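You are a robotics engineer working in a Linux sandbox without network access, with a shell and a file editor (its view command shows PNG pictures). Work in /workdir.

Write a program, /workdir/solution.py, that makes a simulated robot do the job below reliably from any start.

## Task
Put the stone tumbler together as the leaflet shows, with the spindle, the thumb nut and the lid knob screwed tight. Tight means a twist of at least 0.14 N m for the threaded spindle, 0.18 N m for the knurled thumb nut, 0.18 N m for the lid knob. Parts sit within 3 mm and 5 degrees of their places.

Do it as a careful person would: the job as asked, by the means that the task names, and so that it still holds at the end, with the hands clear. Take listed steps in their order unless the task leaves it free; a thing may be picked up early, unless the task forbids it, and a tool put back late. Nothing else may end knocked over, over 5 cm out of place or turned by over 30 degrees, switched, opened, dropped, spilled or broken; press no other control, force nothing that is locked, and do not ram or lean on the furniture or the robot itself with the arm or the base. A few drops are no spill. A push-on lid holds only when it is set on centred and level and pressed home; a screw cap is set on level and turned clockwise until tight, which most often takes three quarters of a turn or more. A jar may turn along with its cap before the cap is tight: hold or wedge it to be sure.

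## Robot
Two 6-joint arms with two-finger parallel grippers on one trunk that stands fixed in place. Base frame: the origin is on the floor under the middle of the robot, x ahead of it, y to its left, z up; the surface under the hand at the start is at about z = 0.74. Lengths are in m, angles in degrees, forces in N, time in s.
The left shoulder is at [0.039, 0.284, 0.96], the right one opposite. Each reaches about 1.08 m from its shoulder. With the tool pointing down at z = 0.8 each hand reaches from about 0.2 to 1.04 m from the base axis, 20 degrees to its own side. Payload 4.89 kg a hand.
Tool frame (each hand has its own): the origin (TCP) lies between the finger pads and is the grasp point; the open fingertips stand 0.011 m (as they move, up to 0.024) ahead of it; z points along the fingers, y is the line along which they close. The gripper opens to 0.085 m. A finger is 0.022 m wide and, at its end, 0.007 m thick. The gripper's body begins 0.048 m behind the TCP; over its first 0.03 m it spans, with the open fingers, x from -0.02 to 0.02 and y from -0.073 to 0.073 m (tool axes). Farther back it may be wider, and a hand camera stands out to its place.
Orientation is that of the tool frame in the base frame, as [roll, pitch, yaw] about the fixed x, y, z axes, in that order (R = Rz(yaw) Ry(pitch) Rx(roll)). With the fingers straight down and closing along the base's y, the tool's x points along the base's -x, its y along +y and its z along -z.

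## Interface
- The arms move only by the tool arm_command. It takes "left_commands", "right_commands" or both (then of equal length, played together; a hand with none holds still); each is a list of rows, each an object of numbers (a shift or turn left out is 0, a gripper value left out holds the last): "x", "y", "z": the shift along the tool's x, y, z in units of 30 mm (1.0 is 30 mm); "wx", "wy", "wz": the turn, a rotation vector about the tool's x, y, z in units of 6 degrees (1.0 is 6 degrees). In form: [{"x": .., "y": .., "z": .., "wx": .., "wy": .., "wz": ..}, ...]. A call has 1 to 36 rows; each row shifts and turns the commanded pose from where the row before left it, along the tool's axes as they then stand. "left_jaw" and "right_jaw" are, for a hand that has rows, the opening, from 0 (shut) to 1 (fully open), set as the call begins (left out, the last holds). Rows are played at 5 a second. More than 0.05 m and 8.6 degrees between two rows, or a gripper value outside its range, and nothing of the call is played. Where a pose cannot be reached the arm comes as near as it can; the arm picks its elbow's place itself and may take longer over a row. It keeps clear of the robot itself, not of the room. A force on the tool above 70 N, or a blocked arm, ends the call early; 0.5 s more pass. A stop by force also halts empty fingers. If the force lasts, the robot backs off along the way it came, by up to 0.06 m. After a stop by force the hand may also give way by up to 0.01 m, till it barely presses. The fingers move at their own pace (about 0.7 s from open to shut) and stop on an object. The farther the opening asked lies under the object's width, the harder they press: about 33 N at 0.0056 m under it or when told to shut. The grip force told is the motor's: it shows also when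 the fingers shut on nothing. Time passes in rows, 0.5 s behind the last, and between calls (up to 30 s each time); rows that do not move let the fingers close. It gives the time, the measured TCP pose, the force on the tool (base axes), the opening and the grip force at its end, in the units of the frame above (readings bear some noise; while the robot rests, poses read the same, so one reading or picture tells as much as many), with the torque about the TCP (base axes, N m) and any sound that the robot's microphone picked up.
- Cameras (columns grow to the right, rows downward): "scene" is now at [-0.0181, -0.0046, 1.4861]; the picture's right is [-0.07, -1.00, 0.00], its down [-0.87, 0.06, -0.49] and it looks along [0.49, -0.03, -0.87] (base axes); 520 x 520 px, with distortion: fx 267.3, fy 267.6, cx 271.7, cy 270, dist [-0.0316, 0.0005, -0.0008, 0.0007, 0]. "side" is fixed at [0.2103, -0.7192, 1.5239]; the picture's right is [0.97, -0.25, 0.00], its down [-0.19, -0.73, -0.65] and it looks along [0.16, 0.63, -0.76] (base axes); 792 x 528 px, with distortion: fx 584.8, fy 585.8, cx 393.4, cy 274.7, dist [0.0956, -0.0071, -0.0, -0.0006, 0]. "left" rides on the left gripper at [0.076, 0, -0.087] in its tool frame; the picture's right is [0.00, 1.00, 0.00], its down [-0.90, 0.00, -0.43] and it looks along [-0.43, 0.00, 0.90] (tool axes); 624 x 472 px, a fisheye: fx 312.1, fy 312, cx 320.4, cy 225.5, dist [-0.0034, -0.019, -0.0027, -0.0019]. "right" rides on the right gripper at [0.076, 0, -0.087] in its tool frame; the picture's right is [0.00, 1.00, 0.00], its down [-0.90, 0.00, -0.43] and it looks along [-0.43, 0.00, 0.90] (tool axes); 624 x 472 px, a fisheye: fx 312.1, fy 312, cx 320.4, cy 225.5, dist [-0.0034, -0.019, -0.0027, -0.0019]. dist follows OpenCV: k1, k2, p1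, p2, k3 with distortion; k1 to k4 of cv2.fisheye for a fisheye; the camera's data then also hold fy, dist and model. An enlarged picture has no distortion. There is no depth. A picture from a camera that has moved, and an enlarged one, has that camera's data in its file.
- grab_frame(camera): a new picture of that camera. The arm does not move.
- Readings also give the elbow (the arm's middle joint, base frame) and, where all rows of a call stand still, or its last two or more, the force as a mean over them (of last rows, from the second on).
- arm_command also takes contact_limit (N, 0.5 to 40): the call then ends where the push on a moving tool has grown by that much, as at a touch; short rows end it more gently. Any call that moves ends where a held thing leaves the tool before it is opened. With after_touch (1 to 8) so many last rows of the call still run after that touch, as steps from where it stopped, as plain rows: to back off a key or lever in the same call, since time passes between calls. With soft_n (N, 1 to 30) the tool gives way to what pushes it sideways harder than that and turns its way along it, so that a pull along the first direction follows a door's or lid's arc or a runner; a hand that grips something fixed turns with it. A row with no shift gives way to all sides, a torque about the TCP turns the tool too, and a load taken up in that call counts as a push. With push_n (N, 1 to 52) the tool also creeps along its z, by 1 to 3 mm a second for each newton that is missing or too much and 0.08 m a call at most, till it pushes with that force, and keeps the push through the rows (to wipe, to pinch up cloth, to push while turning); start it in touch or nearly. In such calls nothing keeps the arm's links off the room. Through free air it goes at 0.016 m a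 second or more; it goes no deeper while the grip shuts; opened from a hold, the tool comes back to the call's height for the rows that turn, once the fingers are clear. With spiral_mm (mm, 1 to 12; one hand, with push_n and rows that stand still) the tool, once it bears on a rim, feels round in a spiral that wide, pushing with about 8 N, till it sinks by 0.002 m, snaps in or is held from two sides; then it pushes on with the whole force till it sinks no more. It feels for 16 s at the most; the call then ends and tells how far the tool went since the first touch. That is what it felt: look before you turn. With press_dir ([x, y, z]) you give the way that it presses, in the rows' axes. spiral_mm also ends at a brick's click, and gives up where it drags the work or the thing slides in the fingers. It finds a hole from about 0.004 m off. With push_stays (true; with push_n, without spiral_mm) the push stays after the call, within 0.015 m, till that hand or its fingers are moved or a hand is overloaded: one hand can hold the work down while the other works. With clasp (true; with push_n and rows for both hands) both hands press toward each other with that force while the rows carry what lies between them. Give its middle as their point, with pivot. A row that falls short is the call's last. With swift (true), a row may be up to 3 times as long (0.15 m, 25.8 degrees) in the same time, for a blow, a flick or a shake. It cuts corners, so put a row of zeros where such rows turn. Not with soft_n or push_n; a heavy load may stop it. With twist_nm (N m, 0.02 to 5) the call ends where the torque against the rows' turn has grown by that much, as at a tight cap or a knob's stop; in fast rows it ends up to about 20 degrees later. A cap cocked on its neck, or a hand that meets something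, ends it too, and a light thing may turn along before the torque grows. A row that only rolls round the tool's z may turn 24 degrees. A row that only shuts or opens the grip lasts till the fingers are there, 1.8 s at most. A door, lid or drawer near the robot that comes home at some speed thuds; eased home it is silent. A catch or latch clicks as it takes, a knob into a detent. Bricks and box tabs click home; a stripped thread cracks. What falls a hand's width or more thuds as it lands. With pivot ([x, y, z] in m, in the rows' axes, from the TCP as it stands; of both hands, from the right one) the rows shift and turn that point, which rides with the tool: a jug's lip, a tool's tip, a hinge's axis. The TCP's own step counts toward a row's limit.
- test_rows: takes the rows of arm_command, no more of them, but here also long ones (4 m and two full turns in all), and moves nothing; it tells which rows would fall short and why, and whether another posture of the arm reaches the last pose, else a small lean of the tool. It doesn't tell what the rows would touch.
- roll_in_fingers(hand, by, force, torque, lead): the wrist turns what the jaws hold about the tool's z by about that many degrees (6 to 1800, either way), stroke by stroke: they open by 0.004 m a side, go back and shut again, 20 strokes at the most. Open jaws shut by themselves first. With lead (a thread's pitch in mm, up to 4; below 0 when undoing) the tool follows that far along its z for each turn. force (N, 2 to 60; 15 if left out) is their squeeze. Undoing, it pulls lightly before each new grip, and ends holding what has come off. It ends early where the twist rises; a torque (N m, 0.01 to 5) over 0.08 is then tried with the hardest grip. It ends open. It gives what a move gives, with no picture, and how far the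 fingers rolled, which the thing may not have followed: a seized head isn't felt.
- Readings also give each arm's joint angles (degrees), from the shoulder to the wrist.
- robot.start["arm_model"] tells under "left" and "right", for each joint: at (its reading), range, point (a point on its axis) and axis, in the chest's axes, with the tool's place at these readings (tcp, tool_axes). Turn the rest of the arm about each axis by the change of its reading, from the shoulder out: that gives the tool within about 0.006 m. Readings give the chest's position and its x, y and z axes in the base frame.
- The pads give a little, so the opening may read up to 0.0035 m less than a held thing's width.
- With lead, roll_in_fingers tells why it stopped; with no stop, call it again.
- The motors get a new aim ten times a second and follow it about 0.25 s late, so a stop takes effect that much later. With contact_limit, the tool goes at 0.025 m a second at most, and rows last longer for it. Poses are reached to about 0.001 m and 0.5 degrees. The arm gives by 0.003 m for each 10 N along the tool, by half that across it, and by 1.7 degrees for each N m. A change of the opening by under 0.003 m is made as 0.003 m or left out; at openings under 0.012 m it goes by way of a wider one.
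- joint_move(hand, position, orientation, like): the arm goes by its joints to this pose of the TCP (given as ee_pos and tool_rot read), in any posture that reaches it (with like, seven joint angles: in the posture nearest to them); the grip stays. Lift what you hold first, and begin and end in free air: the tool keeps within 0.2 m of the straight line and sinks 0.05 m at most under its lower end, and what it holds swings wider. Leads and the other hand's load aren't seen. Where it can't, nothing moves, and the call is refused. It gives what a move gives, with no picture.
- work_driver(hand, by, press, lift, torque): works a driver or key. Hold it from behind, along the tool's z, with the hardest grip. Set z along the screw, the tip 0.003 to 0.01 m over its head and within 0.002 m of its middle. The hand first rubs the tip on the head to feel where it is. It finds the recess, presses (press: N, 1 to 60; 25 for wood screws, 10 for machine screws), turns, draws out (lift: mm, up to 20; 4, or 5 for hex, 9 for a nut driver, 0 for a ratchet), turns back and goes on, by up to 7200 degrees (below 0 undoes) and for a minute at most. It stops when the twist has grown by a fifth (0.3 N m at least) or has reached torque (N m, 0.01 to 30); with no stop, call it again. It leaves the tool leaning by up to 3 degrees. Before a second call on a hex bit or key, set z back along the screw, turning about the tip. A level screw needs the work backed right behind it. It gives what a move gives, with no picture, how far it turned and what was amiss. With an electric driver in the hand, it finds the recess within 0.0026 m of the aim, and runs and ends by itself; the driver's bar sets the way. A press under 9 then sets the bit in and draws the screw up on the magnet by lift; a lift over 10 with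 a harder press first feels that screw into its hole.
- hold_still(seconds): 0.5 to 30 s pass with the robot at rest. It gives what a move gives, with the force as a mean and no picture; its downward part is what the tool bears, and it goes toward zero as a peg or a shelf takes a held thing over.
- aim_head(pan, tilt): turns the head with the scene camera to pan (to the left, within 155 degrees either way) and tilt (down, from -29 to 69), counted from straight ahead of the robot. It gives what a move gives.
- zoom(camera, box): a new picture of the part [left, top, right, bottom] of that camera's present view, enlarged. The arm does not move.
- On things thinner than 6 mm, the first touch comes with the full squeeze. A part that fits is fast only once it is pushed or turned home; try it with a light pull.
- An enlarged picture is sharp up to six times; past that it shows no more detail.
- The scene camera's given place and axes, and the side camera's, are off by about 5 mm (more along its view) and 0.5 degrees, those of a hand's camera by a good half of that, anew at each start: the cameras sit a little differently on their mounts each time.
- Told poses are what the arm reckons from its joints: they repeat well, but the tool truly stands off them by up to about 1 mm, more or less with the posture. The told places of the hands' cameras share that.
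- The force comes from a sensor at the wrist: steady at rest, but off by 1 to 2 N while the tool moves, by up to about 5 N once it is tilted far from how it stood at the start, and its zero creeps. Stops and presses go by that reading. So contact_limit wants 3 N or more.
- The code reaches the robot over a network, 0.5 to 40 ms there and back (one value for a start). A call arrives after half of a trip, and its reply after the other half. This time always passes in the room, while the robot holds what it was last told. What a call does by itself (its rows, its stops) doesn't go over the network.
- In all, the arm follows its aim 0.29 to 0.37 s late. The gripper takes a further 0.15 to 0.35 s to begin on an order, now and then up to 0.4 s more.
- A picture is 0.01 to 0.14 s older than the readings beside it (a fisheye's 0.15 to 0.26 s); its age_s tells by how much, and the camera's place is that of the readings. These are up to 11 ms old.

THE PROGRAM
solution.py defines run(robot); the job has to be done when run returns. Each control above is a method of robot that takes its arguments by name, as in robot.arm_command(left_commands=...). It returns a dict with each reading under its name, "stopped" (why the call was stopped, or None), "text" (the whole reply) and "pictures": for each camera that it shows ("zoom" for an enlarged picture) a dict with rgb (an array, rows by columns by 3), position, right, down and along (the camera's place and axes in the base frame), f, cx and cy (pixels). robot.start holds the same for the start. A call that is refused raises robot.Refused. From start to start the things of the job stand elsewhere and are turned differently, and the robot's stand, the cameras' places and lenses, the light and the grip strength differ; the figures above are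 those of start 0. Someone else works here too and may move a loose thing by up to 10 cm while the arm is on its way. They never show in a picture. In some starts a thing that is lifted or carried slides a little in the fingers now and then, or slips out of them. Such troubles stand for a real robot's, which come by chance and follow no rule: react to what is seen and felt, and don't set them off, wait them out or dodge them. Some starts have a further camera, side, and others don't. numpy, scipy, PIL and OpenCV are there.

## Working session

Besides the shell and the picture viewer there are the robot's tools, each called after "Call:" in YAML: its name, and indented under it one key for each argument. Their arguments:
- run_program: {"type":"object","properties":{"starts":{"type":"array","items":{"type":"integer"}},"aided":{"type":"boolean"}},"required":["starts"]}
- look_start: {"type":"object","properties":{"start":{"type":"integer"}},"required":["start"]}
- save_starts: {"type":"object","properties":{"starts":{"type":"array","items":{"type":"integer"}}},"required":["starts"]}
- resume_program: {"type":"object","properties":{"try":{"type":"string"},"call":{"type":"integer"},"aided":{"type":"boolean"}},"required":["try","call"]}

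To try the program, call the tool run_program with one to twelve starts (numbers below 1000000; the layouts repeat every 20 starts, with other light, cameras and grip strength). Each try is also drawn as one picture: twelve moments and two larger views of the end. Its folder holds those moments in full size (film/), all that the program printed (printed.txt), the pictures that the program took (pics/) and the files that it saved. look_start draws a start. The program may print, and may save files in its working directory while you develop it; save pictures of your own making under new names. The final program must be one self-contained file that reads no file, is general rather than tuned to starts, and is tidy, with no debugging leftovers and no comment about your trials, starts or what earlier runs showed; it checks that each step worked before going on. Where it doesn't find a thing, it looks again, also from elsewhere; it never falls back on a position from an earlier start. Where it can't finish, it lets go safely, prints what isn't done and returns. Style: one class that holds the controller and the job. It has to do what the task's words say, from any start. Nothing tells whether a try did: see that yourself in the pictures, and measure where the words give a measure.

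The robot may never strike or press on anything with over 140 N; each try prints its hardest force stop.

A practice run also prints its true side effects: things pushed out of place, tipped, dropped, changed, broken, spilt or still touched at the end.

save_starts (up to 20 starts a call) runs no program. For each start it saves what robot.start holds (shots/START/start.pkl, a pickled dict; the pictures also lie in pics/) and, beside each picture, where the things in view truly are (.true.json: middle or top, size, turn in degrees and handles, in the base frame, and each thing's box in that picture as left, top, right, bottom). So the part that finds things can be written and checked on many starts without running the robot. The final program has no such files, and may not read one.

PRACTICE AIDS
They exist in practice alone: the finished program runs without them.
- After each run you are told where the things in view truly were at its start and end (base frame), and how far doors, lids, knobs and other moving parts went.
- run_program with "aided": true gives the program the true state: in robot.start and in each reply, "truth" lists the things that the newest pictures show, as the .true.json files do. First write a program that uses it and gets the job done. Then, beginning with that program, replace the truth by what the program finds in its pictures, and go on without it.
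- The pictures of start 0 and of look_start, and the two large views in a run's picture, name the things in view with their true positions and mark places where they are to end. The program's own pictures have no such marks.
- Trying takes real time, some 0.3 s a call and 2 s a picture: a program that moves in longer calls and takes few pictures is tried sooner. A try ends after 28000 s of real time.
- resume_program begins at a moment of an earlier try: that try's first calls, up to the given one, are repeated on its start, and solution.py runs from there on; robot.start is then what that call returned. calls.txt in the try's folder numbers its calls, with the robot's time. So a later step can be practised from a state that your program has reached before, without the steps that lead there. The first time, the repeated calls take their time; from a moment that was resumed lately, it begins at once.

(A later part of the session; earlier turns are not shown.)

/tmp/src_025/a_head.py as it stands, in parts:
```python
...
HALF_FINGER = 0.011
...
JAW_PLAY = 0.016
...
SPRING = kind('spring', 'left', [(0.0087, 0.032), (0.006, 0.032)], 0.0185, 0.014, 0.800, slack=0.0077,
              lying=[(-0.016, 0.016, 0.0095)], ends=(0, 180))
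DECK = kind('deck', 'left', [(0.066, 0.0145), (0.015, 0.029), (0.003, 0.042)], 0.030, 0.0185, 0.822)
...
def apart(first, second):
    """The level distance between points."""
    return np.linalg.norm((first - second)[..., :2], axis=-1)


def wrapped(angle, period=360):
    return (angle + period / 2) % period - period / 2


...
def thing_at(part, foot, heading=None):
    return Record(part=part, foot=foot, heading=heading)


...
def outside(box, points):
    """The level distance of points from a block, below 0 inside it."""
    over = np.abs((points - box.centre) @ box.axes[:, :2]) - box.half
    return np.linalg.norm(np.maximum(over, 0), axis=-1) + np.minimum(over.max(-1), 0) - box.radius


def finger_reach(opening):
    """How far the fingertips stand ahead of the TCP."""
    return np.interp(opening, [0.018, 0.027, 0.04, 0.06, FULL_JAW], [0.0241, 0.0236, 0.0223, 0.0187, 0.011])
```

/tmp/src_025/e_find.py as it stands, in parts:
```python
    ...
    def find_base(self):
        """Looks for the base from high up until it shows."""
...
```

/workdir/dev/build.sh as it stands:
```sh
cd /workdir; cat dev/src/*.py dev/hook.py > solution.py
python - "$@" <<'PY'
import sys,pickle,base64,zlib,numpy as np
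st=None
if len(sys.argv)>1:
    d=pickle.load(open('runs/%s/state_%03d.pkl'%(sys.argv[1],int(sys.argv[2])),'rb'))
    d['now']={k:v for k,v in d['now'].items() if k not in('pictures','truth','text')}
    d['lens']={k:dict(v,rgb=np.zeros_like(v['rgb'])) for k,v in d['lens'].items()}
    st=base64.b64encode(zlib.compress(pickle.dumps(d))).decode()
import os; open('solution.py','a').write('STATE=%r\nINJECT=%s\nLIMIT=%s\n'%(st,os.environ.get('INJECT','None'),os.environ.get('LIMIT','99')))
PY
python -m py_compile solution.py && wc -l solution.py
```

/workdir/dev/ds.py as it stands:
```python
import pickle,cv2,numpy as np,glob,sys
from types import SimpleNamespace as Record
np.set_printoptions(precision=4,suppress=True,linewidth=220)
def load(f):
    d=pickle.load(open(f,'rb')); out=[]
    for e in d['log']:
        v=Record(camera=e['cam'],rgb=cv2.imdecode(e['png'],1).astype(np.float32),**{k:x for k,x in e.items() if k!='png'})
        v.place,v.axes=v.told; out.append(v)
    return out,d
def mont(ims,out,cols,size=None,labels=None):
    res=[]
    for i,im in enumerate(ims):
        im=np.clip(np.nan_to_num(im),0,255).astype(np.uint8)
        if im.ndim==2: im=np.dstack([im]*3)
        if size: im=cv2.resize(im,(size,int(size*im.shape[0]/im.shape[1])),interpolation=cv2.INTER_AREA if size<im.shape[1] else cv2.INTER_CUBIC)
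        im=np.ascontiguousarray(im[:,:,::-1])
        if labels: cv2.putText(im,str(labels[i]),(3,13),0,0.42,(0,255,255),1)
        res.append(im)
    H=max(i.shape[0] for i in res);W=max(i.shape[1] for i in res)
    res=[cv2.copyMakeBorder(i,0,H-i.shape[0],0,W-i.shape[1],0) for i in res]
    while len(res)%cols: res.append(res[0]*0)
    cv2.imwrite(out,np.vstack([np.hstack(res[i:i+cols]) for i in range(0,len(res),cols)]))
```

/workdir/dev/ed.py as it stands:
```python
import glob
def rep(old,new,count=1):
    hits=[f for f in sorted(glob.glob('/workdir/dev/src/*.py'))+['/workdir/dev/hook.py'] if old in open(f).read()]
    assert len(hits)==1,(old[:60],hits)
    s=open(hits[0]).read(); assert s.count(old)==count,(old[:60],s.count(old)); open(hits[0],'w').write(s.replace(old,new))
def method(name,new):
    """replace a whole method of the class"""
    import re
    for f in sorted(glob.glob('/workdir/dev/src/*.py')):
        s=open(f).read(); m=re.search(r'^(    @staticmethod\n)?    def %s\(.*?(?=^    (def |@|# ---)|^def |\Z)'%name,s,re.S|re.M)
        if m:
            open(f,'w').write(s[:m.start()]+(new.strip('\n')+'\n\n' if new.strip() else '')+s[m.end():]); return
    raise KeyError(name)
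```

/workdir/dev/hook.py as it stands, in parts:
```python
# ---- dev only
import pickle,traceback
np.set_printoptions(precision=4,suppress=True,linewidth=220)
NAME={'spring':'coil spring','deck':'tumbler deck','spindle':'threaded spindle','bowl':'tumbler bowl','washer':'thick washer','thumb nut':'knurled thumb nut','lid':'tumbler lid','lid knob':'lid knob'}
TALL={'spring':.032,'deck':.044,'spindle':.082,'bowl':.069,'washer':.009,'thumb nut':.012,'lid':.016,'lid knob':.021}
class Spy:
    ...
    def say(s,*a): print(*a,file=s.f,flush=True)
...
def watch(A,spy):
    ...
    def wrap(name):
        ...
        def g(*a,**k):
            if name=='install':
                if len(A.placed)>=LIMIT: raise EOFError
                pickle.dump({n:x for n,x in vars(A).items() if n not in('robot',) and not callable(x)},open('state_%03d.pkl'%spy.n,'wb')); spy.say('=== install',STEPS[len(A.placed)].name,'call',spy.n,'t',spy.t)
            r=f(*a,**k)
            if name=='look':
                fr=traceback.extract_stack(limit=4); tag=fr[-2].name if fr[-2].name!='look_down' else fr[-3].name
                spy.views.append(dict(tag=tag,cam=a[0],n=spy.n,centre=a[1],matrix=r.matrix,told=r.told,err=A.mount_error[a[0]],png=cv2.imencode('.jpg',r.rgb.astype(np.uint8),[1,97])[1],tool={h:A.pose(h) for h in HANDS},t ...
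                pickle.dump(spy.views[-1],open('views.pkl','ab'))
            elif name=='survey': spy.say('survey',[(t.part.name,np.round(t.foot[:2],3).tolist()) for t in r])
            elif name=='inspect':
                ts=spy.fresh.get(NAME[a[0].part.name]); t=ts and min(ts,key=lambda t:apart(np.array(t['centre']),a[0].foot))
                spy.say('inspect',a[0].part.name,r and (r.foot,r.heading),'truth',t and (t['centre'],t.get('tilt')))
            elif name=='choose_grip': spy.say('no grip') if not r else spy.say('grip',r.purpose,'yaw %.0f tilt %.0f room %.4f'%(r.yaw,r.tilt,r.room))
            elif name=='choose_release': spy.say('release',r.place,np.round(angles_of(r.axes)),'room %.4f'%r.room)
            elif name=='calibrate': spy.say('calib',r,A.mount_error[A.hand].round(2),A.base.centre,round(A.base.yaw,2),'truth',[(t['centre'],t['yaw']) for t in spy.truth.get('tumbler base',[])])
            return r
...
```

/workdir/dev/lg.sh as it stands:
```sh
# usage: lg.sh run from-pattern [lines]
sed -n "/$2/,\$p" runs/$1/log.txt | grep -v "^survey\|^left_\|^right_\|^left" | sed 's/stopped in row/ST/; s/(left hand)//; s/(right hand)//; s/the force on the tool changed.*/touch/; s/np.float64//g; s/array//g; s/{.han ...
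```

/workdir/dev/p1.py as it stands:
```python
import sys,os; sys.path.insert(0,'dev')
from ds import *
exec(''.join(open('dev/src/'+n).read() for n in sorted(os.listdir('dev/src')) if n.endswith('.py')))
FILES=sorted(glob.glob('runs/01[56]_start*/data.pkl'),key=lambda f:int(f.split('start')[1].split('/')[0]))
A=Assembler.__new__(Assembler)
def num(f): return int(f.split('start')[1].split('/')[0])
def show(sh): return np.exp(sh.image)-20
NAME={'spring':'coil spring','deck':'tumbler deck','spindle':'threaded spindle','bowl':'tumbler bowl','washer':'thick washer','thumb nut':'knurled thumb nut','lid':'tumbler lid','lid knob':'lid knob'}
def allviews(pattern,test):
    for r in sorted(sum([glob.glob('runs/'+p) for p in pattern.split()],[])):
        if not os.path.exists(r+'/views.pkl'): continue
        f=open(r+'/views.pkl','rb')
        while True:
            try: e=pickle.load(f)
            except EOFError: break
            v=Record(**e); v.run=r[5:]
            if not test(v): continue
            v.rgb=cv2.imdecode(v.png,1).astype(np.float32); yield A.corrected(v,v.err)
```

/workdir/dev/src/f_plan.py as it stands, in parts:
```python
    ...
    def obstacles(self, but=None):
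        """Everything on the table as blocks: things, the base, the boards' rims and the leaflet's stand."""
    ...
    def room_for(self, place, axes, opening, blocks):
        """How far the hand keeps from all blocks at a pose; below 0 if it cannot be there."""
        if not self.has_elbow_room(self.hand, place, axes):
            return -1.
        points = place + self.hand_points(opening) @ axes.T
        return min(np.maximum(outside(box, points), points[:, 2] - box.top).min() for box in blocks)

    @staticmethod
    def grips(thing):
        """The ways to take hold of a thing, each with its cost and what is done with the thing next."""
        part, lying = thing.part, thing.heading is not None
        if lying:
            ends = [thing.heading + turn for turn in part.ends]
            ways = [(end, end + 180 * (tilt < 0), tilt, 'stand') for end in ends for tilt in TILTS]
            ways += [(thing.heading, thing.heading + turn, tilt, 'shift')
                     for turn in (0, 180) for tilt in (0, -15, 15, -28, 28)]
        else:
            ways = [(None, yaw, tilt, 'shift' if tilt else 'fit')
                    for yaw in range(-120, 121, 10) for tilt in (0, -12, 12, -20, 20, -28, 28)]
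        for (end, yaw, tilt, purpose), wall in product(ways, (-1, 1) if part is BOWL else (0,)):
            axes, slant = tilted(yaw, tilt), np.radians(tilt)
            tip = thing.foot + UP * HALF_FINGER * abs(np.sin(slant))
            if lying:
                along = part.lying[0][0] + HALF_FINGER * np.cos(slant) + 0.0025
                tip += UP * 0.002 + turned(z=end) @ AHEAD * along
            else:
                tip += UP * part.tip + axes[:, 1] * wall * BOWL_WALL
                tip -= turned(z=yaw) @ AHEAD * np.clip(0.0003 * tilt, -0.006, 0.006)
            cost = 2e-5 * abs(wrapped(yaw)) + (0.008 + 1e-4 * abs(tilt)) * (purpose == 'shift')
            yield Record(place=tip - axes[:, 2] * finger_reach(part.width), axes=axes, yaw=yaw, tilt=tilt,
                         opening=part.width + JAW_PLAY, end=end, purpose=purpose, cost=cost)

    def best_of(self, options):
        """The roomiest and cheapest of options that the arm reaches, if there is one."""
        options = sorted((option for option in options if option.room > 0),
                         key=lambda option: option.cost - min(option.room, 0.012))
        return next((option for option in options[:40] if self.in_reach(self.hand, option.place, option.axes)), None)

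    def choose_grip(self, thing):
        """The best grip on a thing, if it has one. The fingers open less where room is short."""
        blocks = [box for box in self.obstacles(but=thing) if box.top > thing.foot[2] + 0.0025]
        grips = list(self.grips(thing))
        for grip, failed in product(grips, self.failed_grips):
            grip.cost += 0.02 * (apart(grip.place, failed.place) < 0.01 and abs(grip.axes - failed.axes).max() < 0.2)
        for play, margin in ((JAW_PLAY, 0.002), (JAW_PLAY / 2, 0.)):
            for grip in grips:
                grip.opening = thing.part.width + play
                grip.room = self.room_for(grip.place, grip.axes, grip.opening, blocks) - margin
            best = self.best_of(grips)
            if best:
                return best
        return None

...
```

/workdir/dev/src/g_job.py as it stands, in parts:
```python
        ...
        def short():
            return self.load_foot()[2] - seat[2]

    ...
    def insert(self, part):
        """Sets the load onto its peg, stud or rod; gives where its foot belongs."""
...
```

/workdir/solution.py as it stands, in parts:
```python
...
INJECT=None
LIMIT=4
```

```bash
cd /workdir; sh dev/lg.sh 028_start101 "=== install" 36 170; ls runs/027_start101/pics | grep png | sed -n 12,30p | tr '\n' ' '; python - <<'E'
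exec(open('dev/p1.py').read())
ims=[cv2.imread('runs/027_start101/pics/%s_zoom.png'%n)[...,::-1] for n in('032','035','047','050','059','062')  if os.path.exists('runs/027_start101/pics/%s_zoom.png'%n)]
mont(ims,'my/v.png',3,400)
E
```

```text
=== install spring call 28 t 58.8
#29 t62 r n10 [ 0.4799 -0.3613 1.0996] [-0. 0. -0.] F [0.0, 0.5, -0.4] Mz 0.0 w 0.0853 
#31 t64 l n9 [0.3918 0.2461 1.111 ] [-0. -0. 0.] F [-0.2, 1.1, -0.6] Mz -0.02 w 0.0853 
#34 t70 l n13 [0.3621 0.0866 0.8725] [-0. 0. 0.] F [0.4, -0.3, 0.4] Mz 0.01 w 0.0853 
standing 0.37
lying 0.73
inspect spring (([0.2871, 0.0885, 0.74 ]), (87.6)) truth ([0.288, 0.087, 0.749], 90)
grip stand yaw 268 tilt -40 room 0.0019
#37 t76 l n25 [0.2873 0.0989 0.8315] [-92. -40. 1.] F [-0.2, -0.3, -1.1] Mz 0.03 w 0.0349 
#38 t81 l n22 [0.2882 0.0993 0.7673] [-92. -40. 1.] F [-0.6, -0.1, -1.0] Mz 0.07 w 0.0349 {'cl': 5} 
#39 t82 l n2 [0.2882 0.0993 0.7674] [-92. -40. 1.] F [-0.3, 0.1, -1.1] Mz 0.06 w 0.0176 
release [0.4268 0.3226 0.7757] [ 60. -43. 25.] room 0.0117
#41 t90 l n36 [0.4257 0.3201 0.859 ] [ 58. -43. 25.] F [-0.2, 0.1, -1.9] Mz 0.01 w 0.0176 
#42 t92 l n7 [0.4276 0.3219 0.8013] [ 60. -43. 25.] F [-0.8, 0.4, -1.9] Mz 0.11 w 0.0176 
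#43 t95 l n13 [0.4271 0.3218 0.777 ] [ 60. -43. 25.] F [-0.2, -0.1, -1.0] Mz 0.05 w 0.0176 {'cl': 4} ST 9 : touch
#44 t96 l n2 [0.4271 0.3219 0.777 ] [ 60. -43. 25.] F [-0.1, 0.3, -2.1] Mz 0.03 w 0.0349 
#45 t98 l n6 [0.4272 0.3221 0.8104] [ 60. -43. 25.] F [-1.0, -0.2, -2.2] Mz 0.07 w 0.0349 
#47 t103 l n21 [0.3908 0.2453 1.1114] [ 0. 0. -0.] F [0.7, 0.3, -0.3] Mz -0.03 w 0.0853 
#50 t108 l n12 [0.4954 0.3075 0.8818] [ 0. 0. -0.] F [0.1, 0.2, 0.1] Mz -0.02 w 0.0853 
standing 0.97
inspect spring (([0.4178, 0.3065, 0.749 ]), None) truth ([0.419, 0.306, 0.765], 180)
grip fit yaw -10 tilt 0 room 0.0123
#53 t110 l n7 [0.4177 0.3068 0.8374] [-10. 0. 0.] F [0.0, 0.4, 0.5] Mz -0.02 w 0.0349 
#54 t114 l n18 [0.4181 0.3069 0.7873] [-10. 0. 0.] F [0.6, 0.3, 0.0] Mz -0.02 w 0.0349 {'cl': 5} 
#55 t116 l n2 [0.4183 0.3067 0.7863] [-10. 0. 0.] F [-0.2, 0.2, -0.4] Mz -0.03 w 0.0188 
#56 t120 l n16 [0.5153 0.0535 0.8687] [-0. -0. -0.] F [0.0, 1.1, -0.3] Mz -0.03 w 0.0188 
sight spring [0.4406 0.0534 0.8 ] 0.08
release [0.4182 0.3069 0.7863] [ 0. 0. -0.] room 0.0090
#59 t124 l n16 [0.4183 0.3073 0.8107] [-0. 0. -0.] F [0.5, 0.1, 0.1] Mz -0.01 w 0.0188 
#60 t126 l n13 [0.4181 0.3075 0.7864] [-0. 0. -0.] F [1.5, 1.2, 0.6] Mz -0.02 w 0.0188 {'cl': 4} ST 9 : touch
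#61 t128 l n2 [0.418 0.3075 0.7864] [-0. -0. -0.] F [1.2, 1.3, 0.2] Mz -0.01 w 0.0349 
#62 t130 l n6 [0.4176 0.3074 0.8195] [-0. -0. -0.] F [-0.3, 0.4, -0.4] Mz -0.03 w 0.0349 
#64 t134 l n19 [0.3576 0.0179 1.1128] [-0. -0. 0.] F [0.3, 0.2, -0.5] Mz -0.04 w 0.0853 
#67 t137 l n9 [0.5162 0.0087 1.0731] [ 0. -0. -0.] F [-0.3, 0.5, -0.2] Mz -0.02 w 0.0853 
TROUBLE the place for the spring was not where it had been
=== install spring call 68 t 136.8
028_zoom.png 032_zoom.png 036_zoom.png 041_zoom.png 045_zoom.png 053_zoom.png 056_zoom.png 060_zoom.png 064_zoom.png 072_zoom.png 075_zoom.png 083_zoom.png 086_zoom.png 089_zoom.png 093_zoom.png 109_zoom.png 112_zoom.png 119_zoom.png 127_zoom.png 
```

```bash
cd /workdir; sed -n 61,112p runs/027_start101/calls.txt | awk '{printf "%s:%s:%s ", $1,$2,substr($4,1,1)}'; python - <<'E'
exec(open('dev/p1.py').read())
ns=('032','036','045','053','056','060','064','072','075','083','086','089')
ims=[cv2.imread('runs/027_start101/pics/%s_zoom.png'%n)[...,::-1] for n in ns]
mont(ims,'my/v.png',4,300,ns)
E
```

```text
61:123.8:a 62:128.0:a 63:128.0:t 64:133.7:a 65:133.7:z 66:133.8:t 67:136.8:a 68:136.8:z 69:137.6:t 70:140.5:a 71:140.5:z 72:142.7:t 73:145.9:a 74:146.0:z 75:146.2:t 76:151.9:a 77:156.9:a 78:158.5:a 79:158.8:t 80:166.7:a 81:168.7:a 82:171.0:a 83:172.5:a 84:174.3:a 85:174.3:t 86:179.2:a 87:179.2:z 88:181.2:t 89:184.3:a 90:184.3:z 91:184.6:t 92:186.6:a 93:190.7:a 94:192.3:a 95:196.2:a 96:196.2:z 97:198.1:a 98:200.2:a 99:201.7:a 100:203.5:a 101:203.5:t 102:205.2:a 103:205.2:z 104:205.3:t 105:208.7:a 106:208.7:z 107:210.9:t 108:214.0:a 109:214.0:z 110:214.3:t 111:219.3:a 112:223.6:a 
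```

View /workdir/my/v.png

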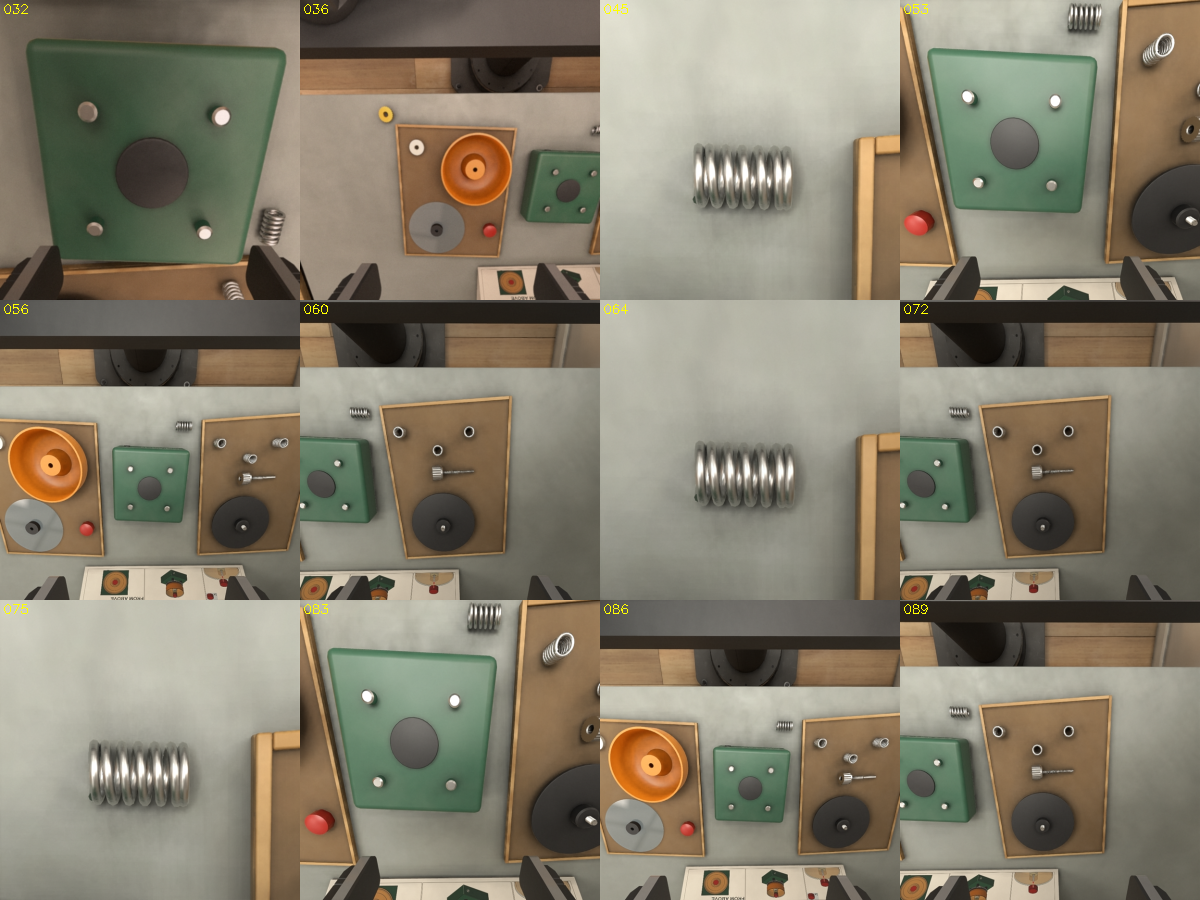

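```bash
cd /workdir; ls runs/028_start101/*.pkl | tr '\n' ' '; python - <<'E'
exec(open('dev/p1.py').read())
import pickle,time
d=pickle.load(open('runs/028_start101/state_028.pkl','rb')); vars(A).update(d); A.hand='left'
A.loose=[thing_at(SPRING,np.array(p)) for p in([.319,.158,.749],[.318,.279,.749],[.347,.224,.749])]+[thing_at(DECK,np.array([.493,.232,.749]))]
th=thing_at(SPRING,np.array([0.2871,0.0885,0.74]),87.6)
blocks=A.obstacles()
def pts(opening,n,m):
    reach, half = finger_reach(opening), opening / 2
    levels = np.array([[HALF_FINGER, half + 0.007, reach], [HALF_FINGER, half + 0.012, reach - 0.035],[0.0175, half + 0.033, -0.03], [0.02, 0.07, -0.048], [0.038, 0.07, -0.08],[0.04, 0.04, -0.13], [0.06, 0.06, -0.27]])
    levels = np.concatenate([np.linspace(*pair, n) for pair in zip(levels, levels[1:])])
    body = levels[:, None] * [(x, y, 1) for x, y in product((-1, 0, 1), np.linspace(-1,1,m))]
    camera = list(product((0.055, 0.075, 0.095), (-0.022, 0, 0.022), (-0.075, -0.105)))
    return np.concatenate([body.reshape(-1, 3), camera])
for g in A.grips(th):
  for op in (.0345,.0265):
    if A.room_for(g.place,g.axes,op,blocks)>-0.002:
        out=[]
        for n,m in((4,5),(12,21)):
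            P=pts(op,n,m); W=g.place+P@g.axes.T
            r=[(np.maximum(outside(b,W),W[:,2]-b.top).min(),i) for i,b in enumerate(blocks)]; v,i=min(r); b=blocks[i]
            out.append((round(v,4),b.centre[:2].round(3),b.top,P[np.argmin(np.maximum(outside(b,W),W[:,2]-b.top))].round(3)))
        print(g.purpose,round(g.yaw),g.tilt,op,out[0][0],out[1])
E
```

```text
runs/028_start101/state_028.pkl runs/028_start101/state_068.pkl runs/028_start101/state_095.pkl runs/028_start101/state_114.pkl runs/028_start101/state_133.pkl runs/028_start101/views.pkl stand 268 -40 0.0345 0.0039 (np.float64(0.0035), array([0.401, 0.019]), 0.8, array([-0.015,  0.041, -0.022]))
stand 268 -40 0.0265 0.0048 (np.float64(0.0045), array([0.401, 0.019]), 0.8, array([-0.016,  0.041, -0.025]))
shift 88 15 0.0345 -0.001 (np.float64(-0.0023), array([0.401, 0.019]), 0.8, array([ 0.016, -0.045, -0.025]))
shift 88 15 0.0265 0.0009 (np.float64(-0.0002), array([0.401, 0.019]), 0.8, array([ 0.017, -0.044, -0.028]))
shift 88 28 0.0345 -0.0009 (np.float64(-0.002), array([0.401, 0.019]), 0.8, array([ 0.016, -0.045, -0.025]))
shift 88 28 0.0265 0.0031 (np.float64(-0.0001), array([0.401, 0.019]), 0.8, array([ 0.016, -0.042, -0.027]))
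shift 268 -15 0.0345 -0.001 (np.float64(-0.0023), array([0.401, 0.019]), 0.8, array([-0.016,  0.045, -0.025]))
shift 268 -15 0.0265 0.0009 (np.float64(-0.0002), array([0.401, 0.019]), 0.8, array([-0.017,  0.044, -0.028]))
shift 268 -28 0.0345 -0.0009 (np.float64(-0.002), array([0.401, 0.019]), 0.8, array([-0.016,  0.045, -0.025]))
shift 268 -28 0.0265 0.0031 (np.float64(-0.0001), array([0.401, 0.019]), 0.8, array([-0.016,  0.042, -0.027]))
```

```bash
cd /workdir; for f in runs/02[23]*/log.txt; do awk '/=== install/{p=$3} /^grip/{if($NF<0.006) print p,$2,$NF}' $f; done | sort | uniq -c | sort -rn | head -20
```

```text
     13 spring fit 0.0032
      1 washer fit 0.0015
      1 thumb fit 0.0043
      1 thumb fit 0.0036
      1 thumb fit 0.0035
      1 spring stand 0.0038
      1 spring stand 0.0032
      1 spindle stand 0.0044
      1 spindle stand 0.0019
      1 spindle stand 0.0015
      1 lid fit 0.0047
      1 lid fit 0.0042
```

```bash
cd /workdir; grep -c "^INJECT" runs/025_*/log.txt | tr '\n' ' '; echo; for s in 60 62 63 64 68 69; do grep "^INJECT" runs/025_start$s/log.txt | tail -2 | tr '\n' ';'; echo; done; python - <<'E'
import sys; sys.path.insert(0,'dev')
from ed import *
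method('choose_grip','''
    def choose_grip(self, thing):
        """The best grip on a thing, if it has one. The fingers open less where room is short."""
        blocks = [box for box in self.obstacles(but=thing) if box.top > thing.foot[2] + 0.0025]
        grips = [*self.grips(thing), *self.grips(thing, JAW_PLAY / 2)]
        for grip in grips:
            grip.room = min(self.room_for(grip.place, grip.axes, grip.opening, blocks),
                            grip.opening - thing.part.width - 0.003)
            grip.cost += 0.02 * sum(apart(grip.place, failed.place) < 0.01 and grip.opening == failed.opening
                                    and np.allclose(grip.axes, failed.axes, atol=0.2) for failed in self.failed_grips)
        return self.best_of(grips)
''')
rep("def grips(thing):","def grips(thing, play=JAW_PLAY):")
rep("opening=part.width + JAW_PLAY, end=end","opening=part.width + play, end=end")
rep("""                if len(A.placed)>=LIMIT: raise EOFError
""","""                if len(A.placed)>=LIMIT: raise EOFError
                if len(A.placed) in (4,5,7,10) and A.hand and not a[0] and not A.load and BASETEST:
                    try: b=A.find_base(); spy.say('BASETEST',len(A.placed),((b.centre-A.base.centre)[:2]*1000).round(1),round(wrapped(b.yaw-A.base.yaw,90),1))
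                    except RuntimeError: spy.say('BASETEST',len(A.placed),'not found')
""")
rep("import pickle,traceback\n","import pickle,traceback\nBASETEST=True\n")
E
INJECT="{n:(0.55,0.15,0.72) for n in NAME}|{'spring':(0.25,0.15,0.72)}" sh dev/build.sh
```

```text
runs/025_start60/log.txt:2 runs/025_start61/log.txt:2 runs/025_start62/log.txt:3 runs/025_start63/log.txt:4 runs/025_start64/log.txt:1 runs/025_start65/log.txt:6 runs/025_start66/log.txt:3 runs/025_start67/log.txt:5 runs/025_start68/log.txt:5 runs/025_start69/log.txt:3 
INJECT spring row 9 of 15;INJECT spring row 8 of 16;
INJECT spring row 8 of 17;INJECT spring row 15 of 20;
INJECT bowl row 8 of 21;INJECT washer row 23 of 30;
INJECT spring row 14 of 18;
INJECT thumb nut row 9 of 25;INJECT lid row 11 of 22;
INJECT bowl row 13 of 25;INJECT washer row 19 of 25;
1161 solution.py
```

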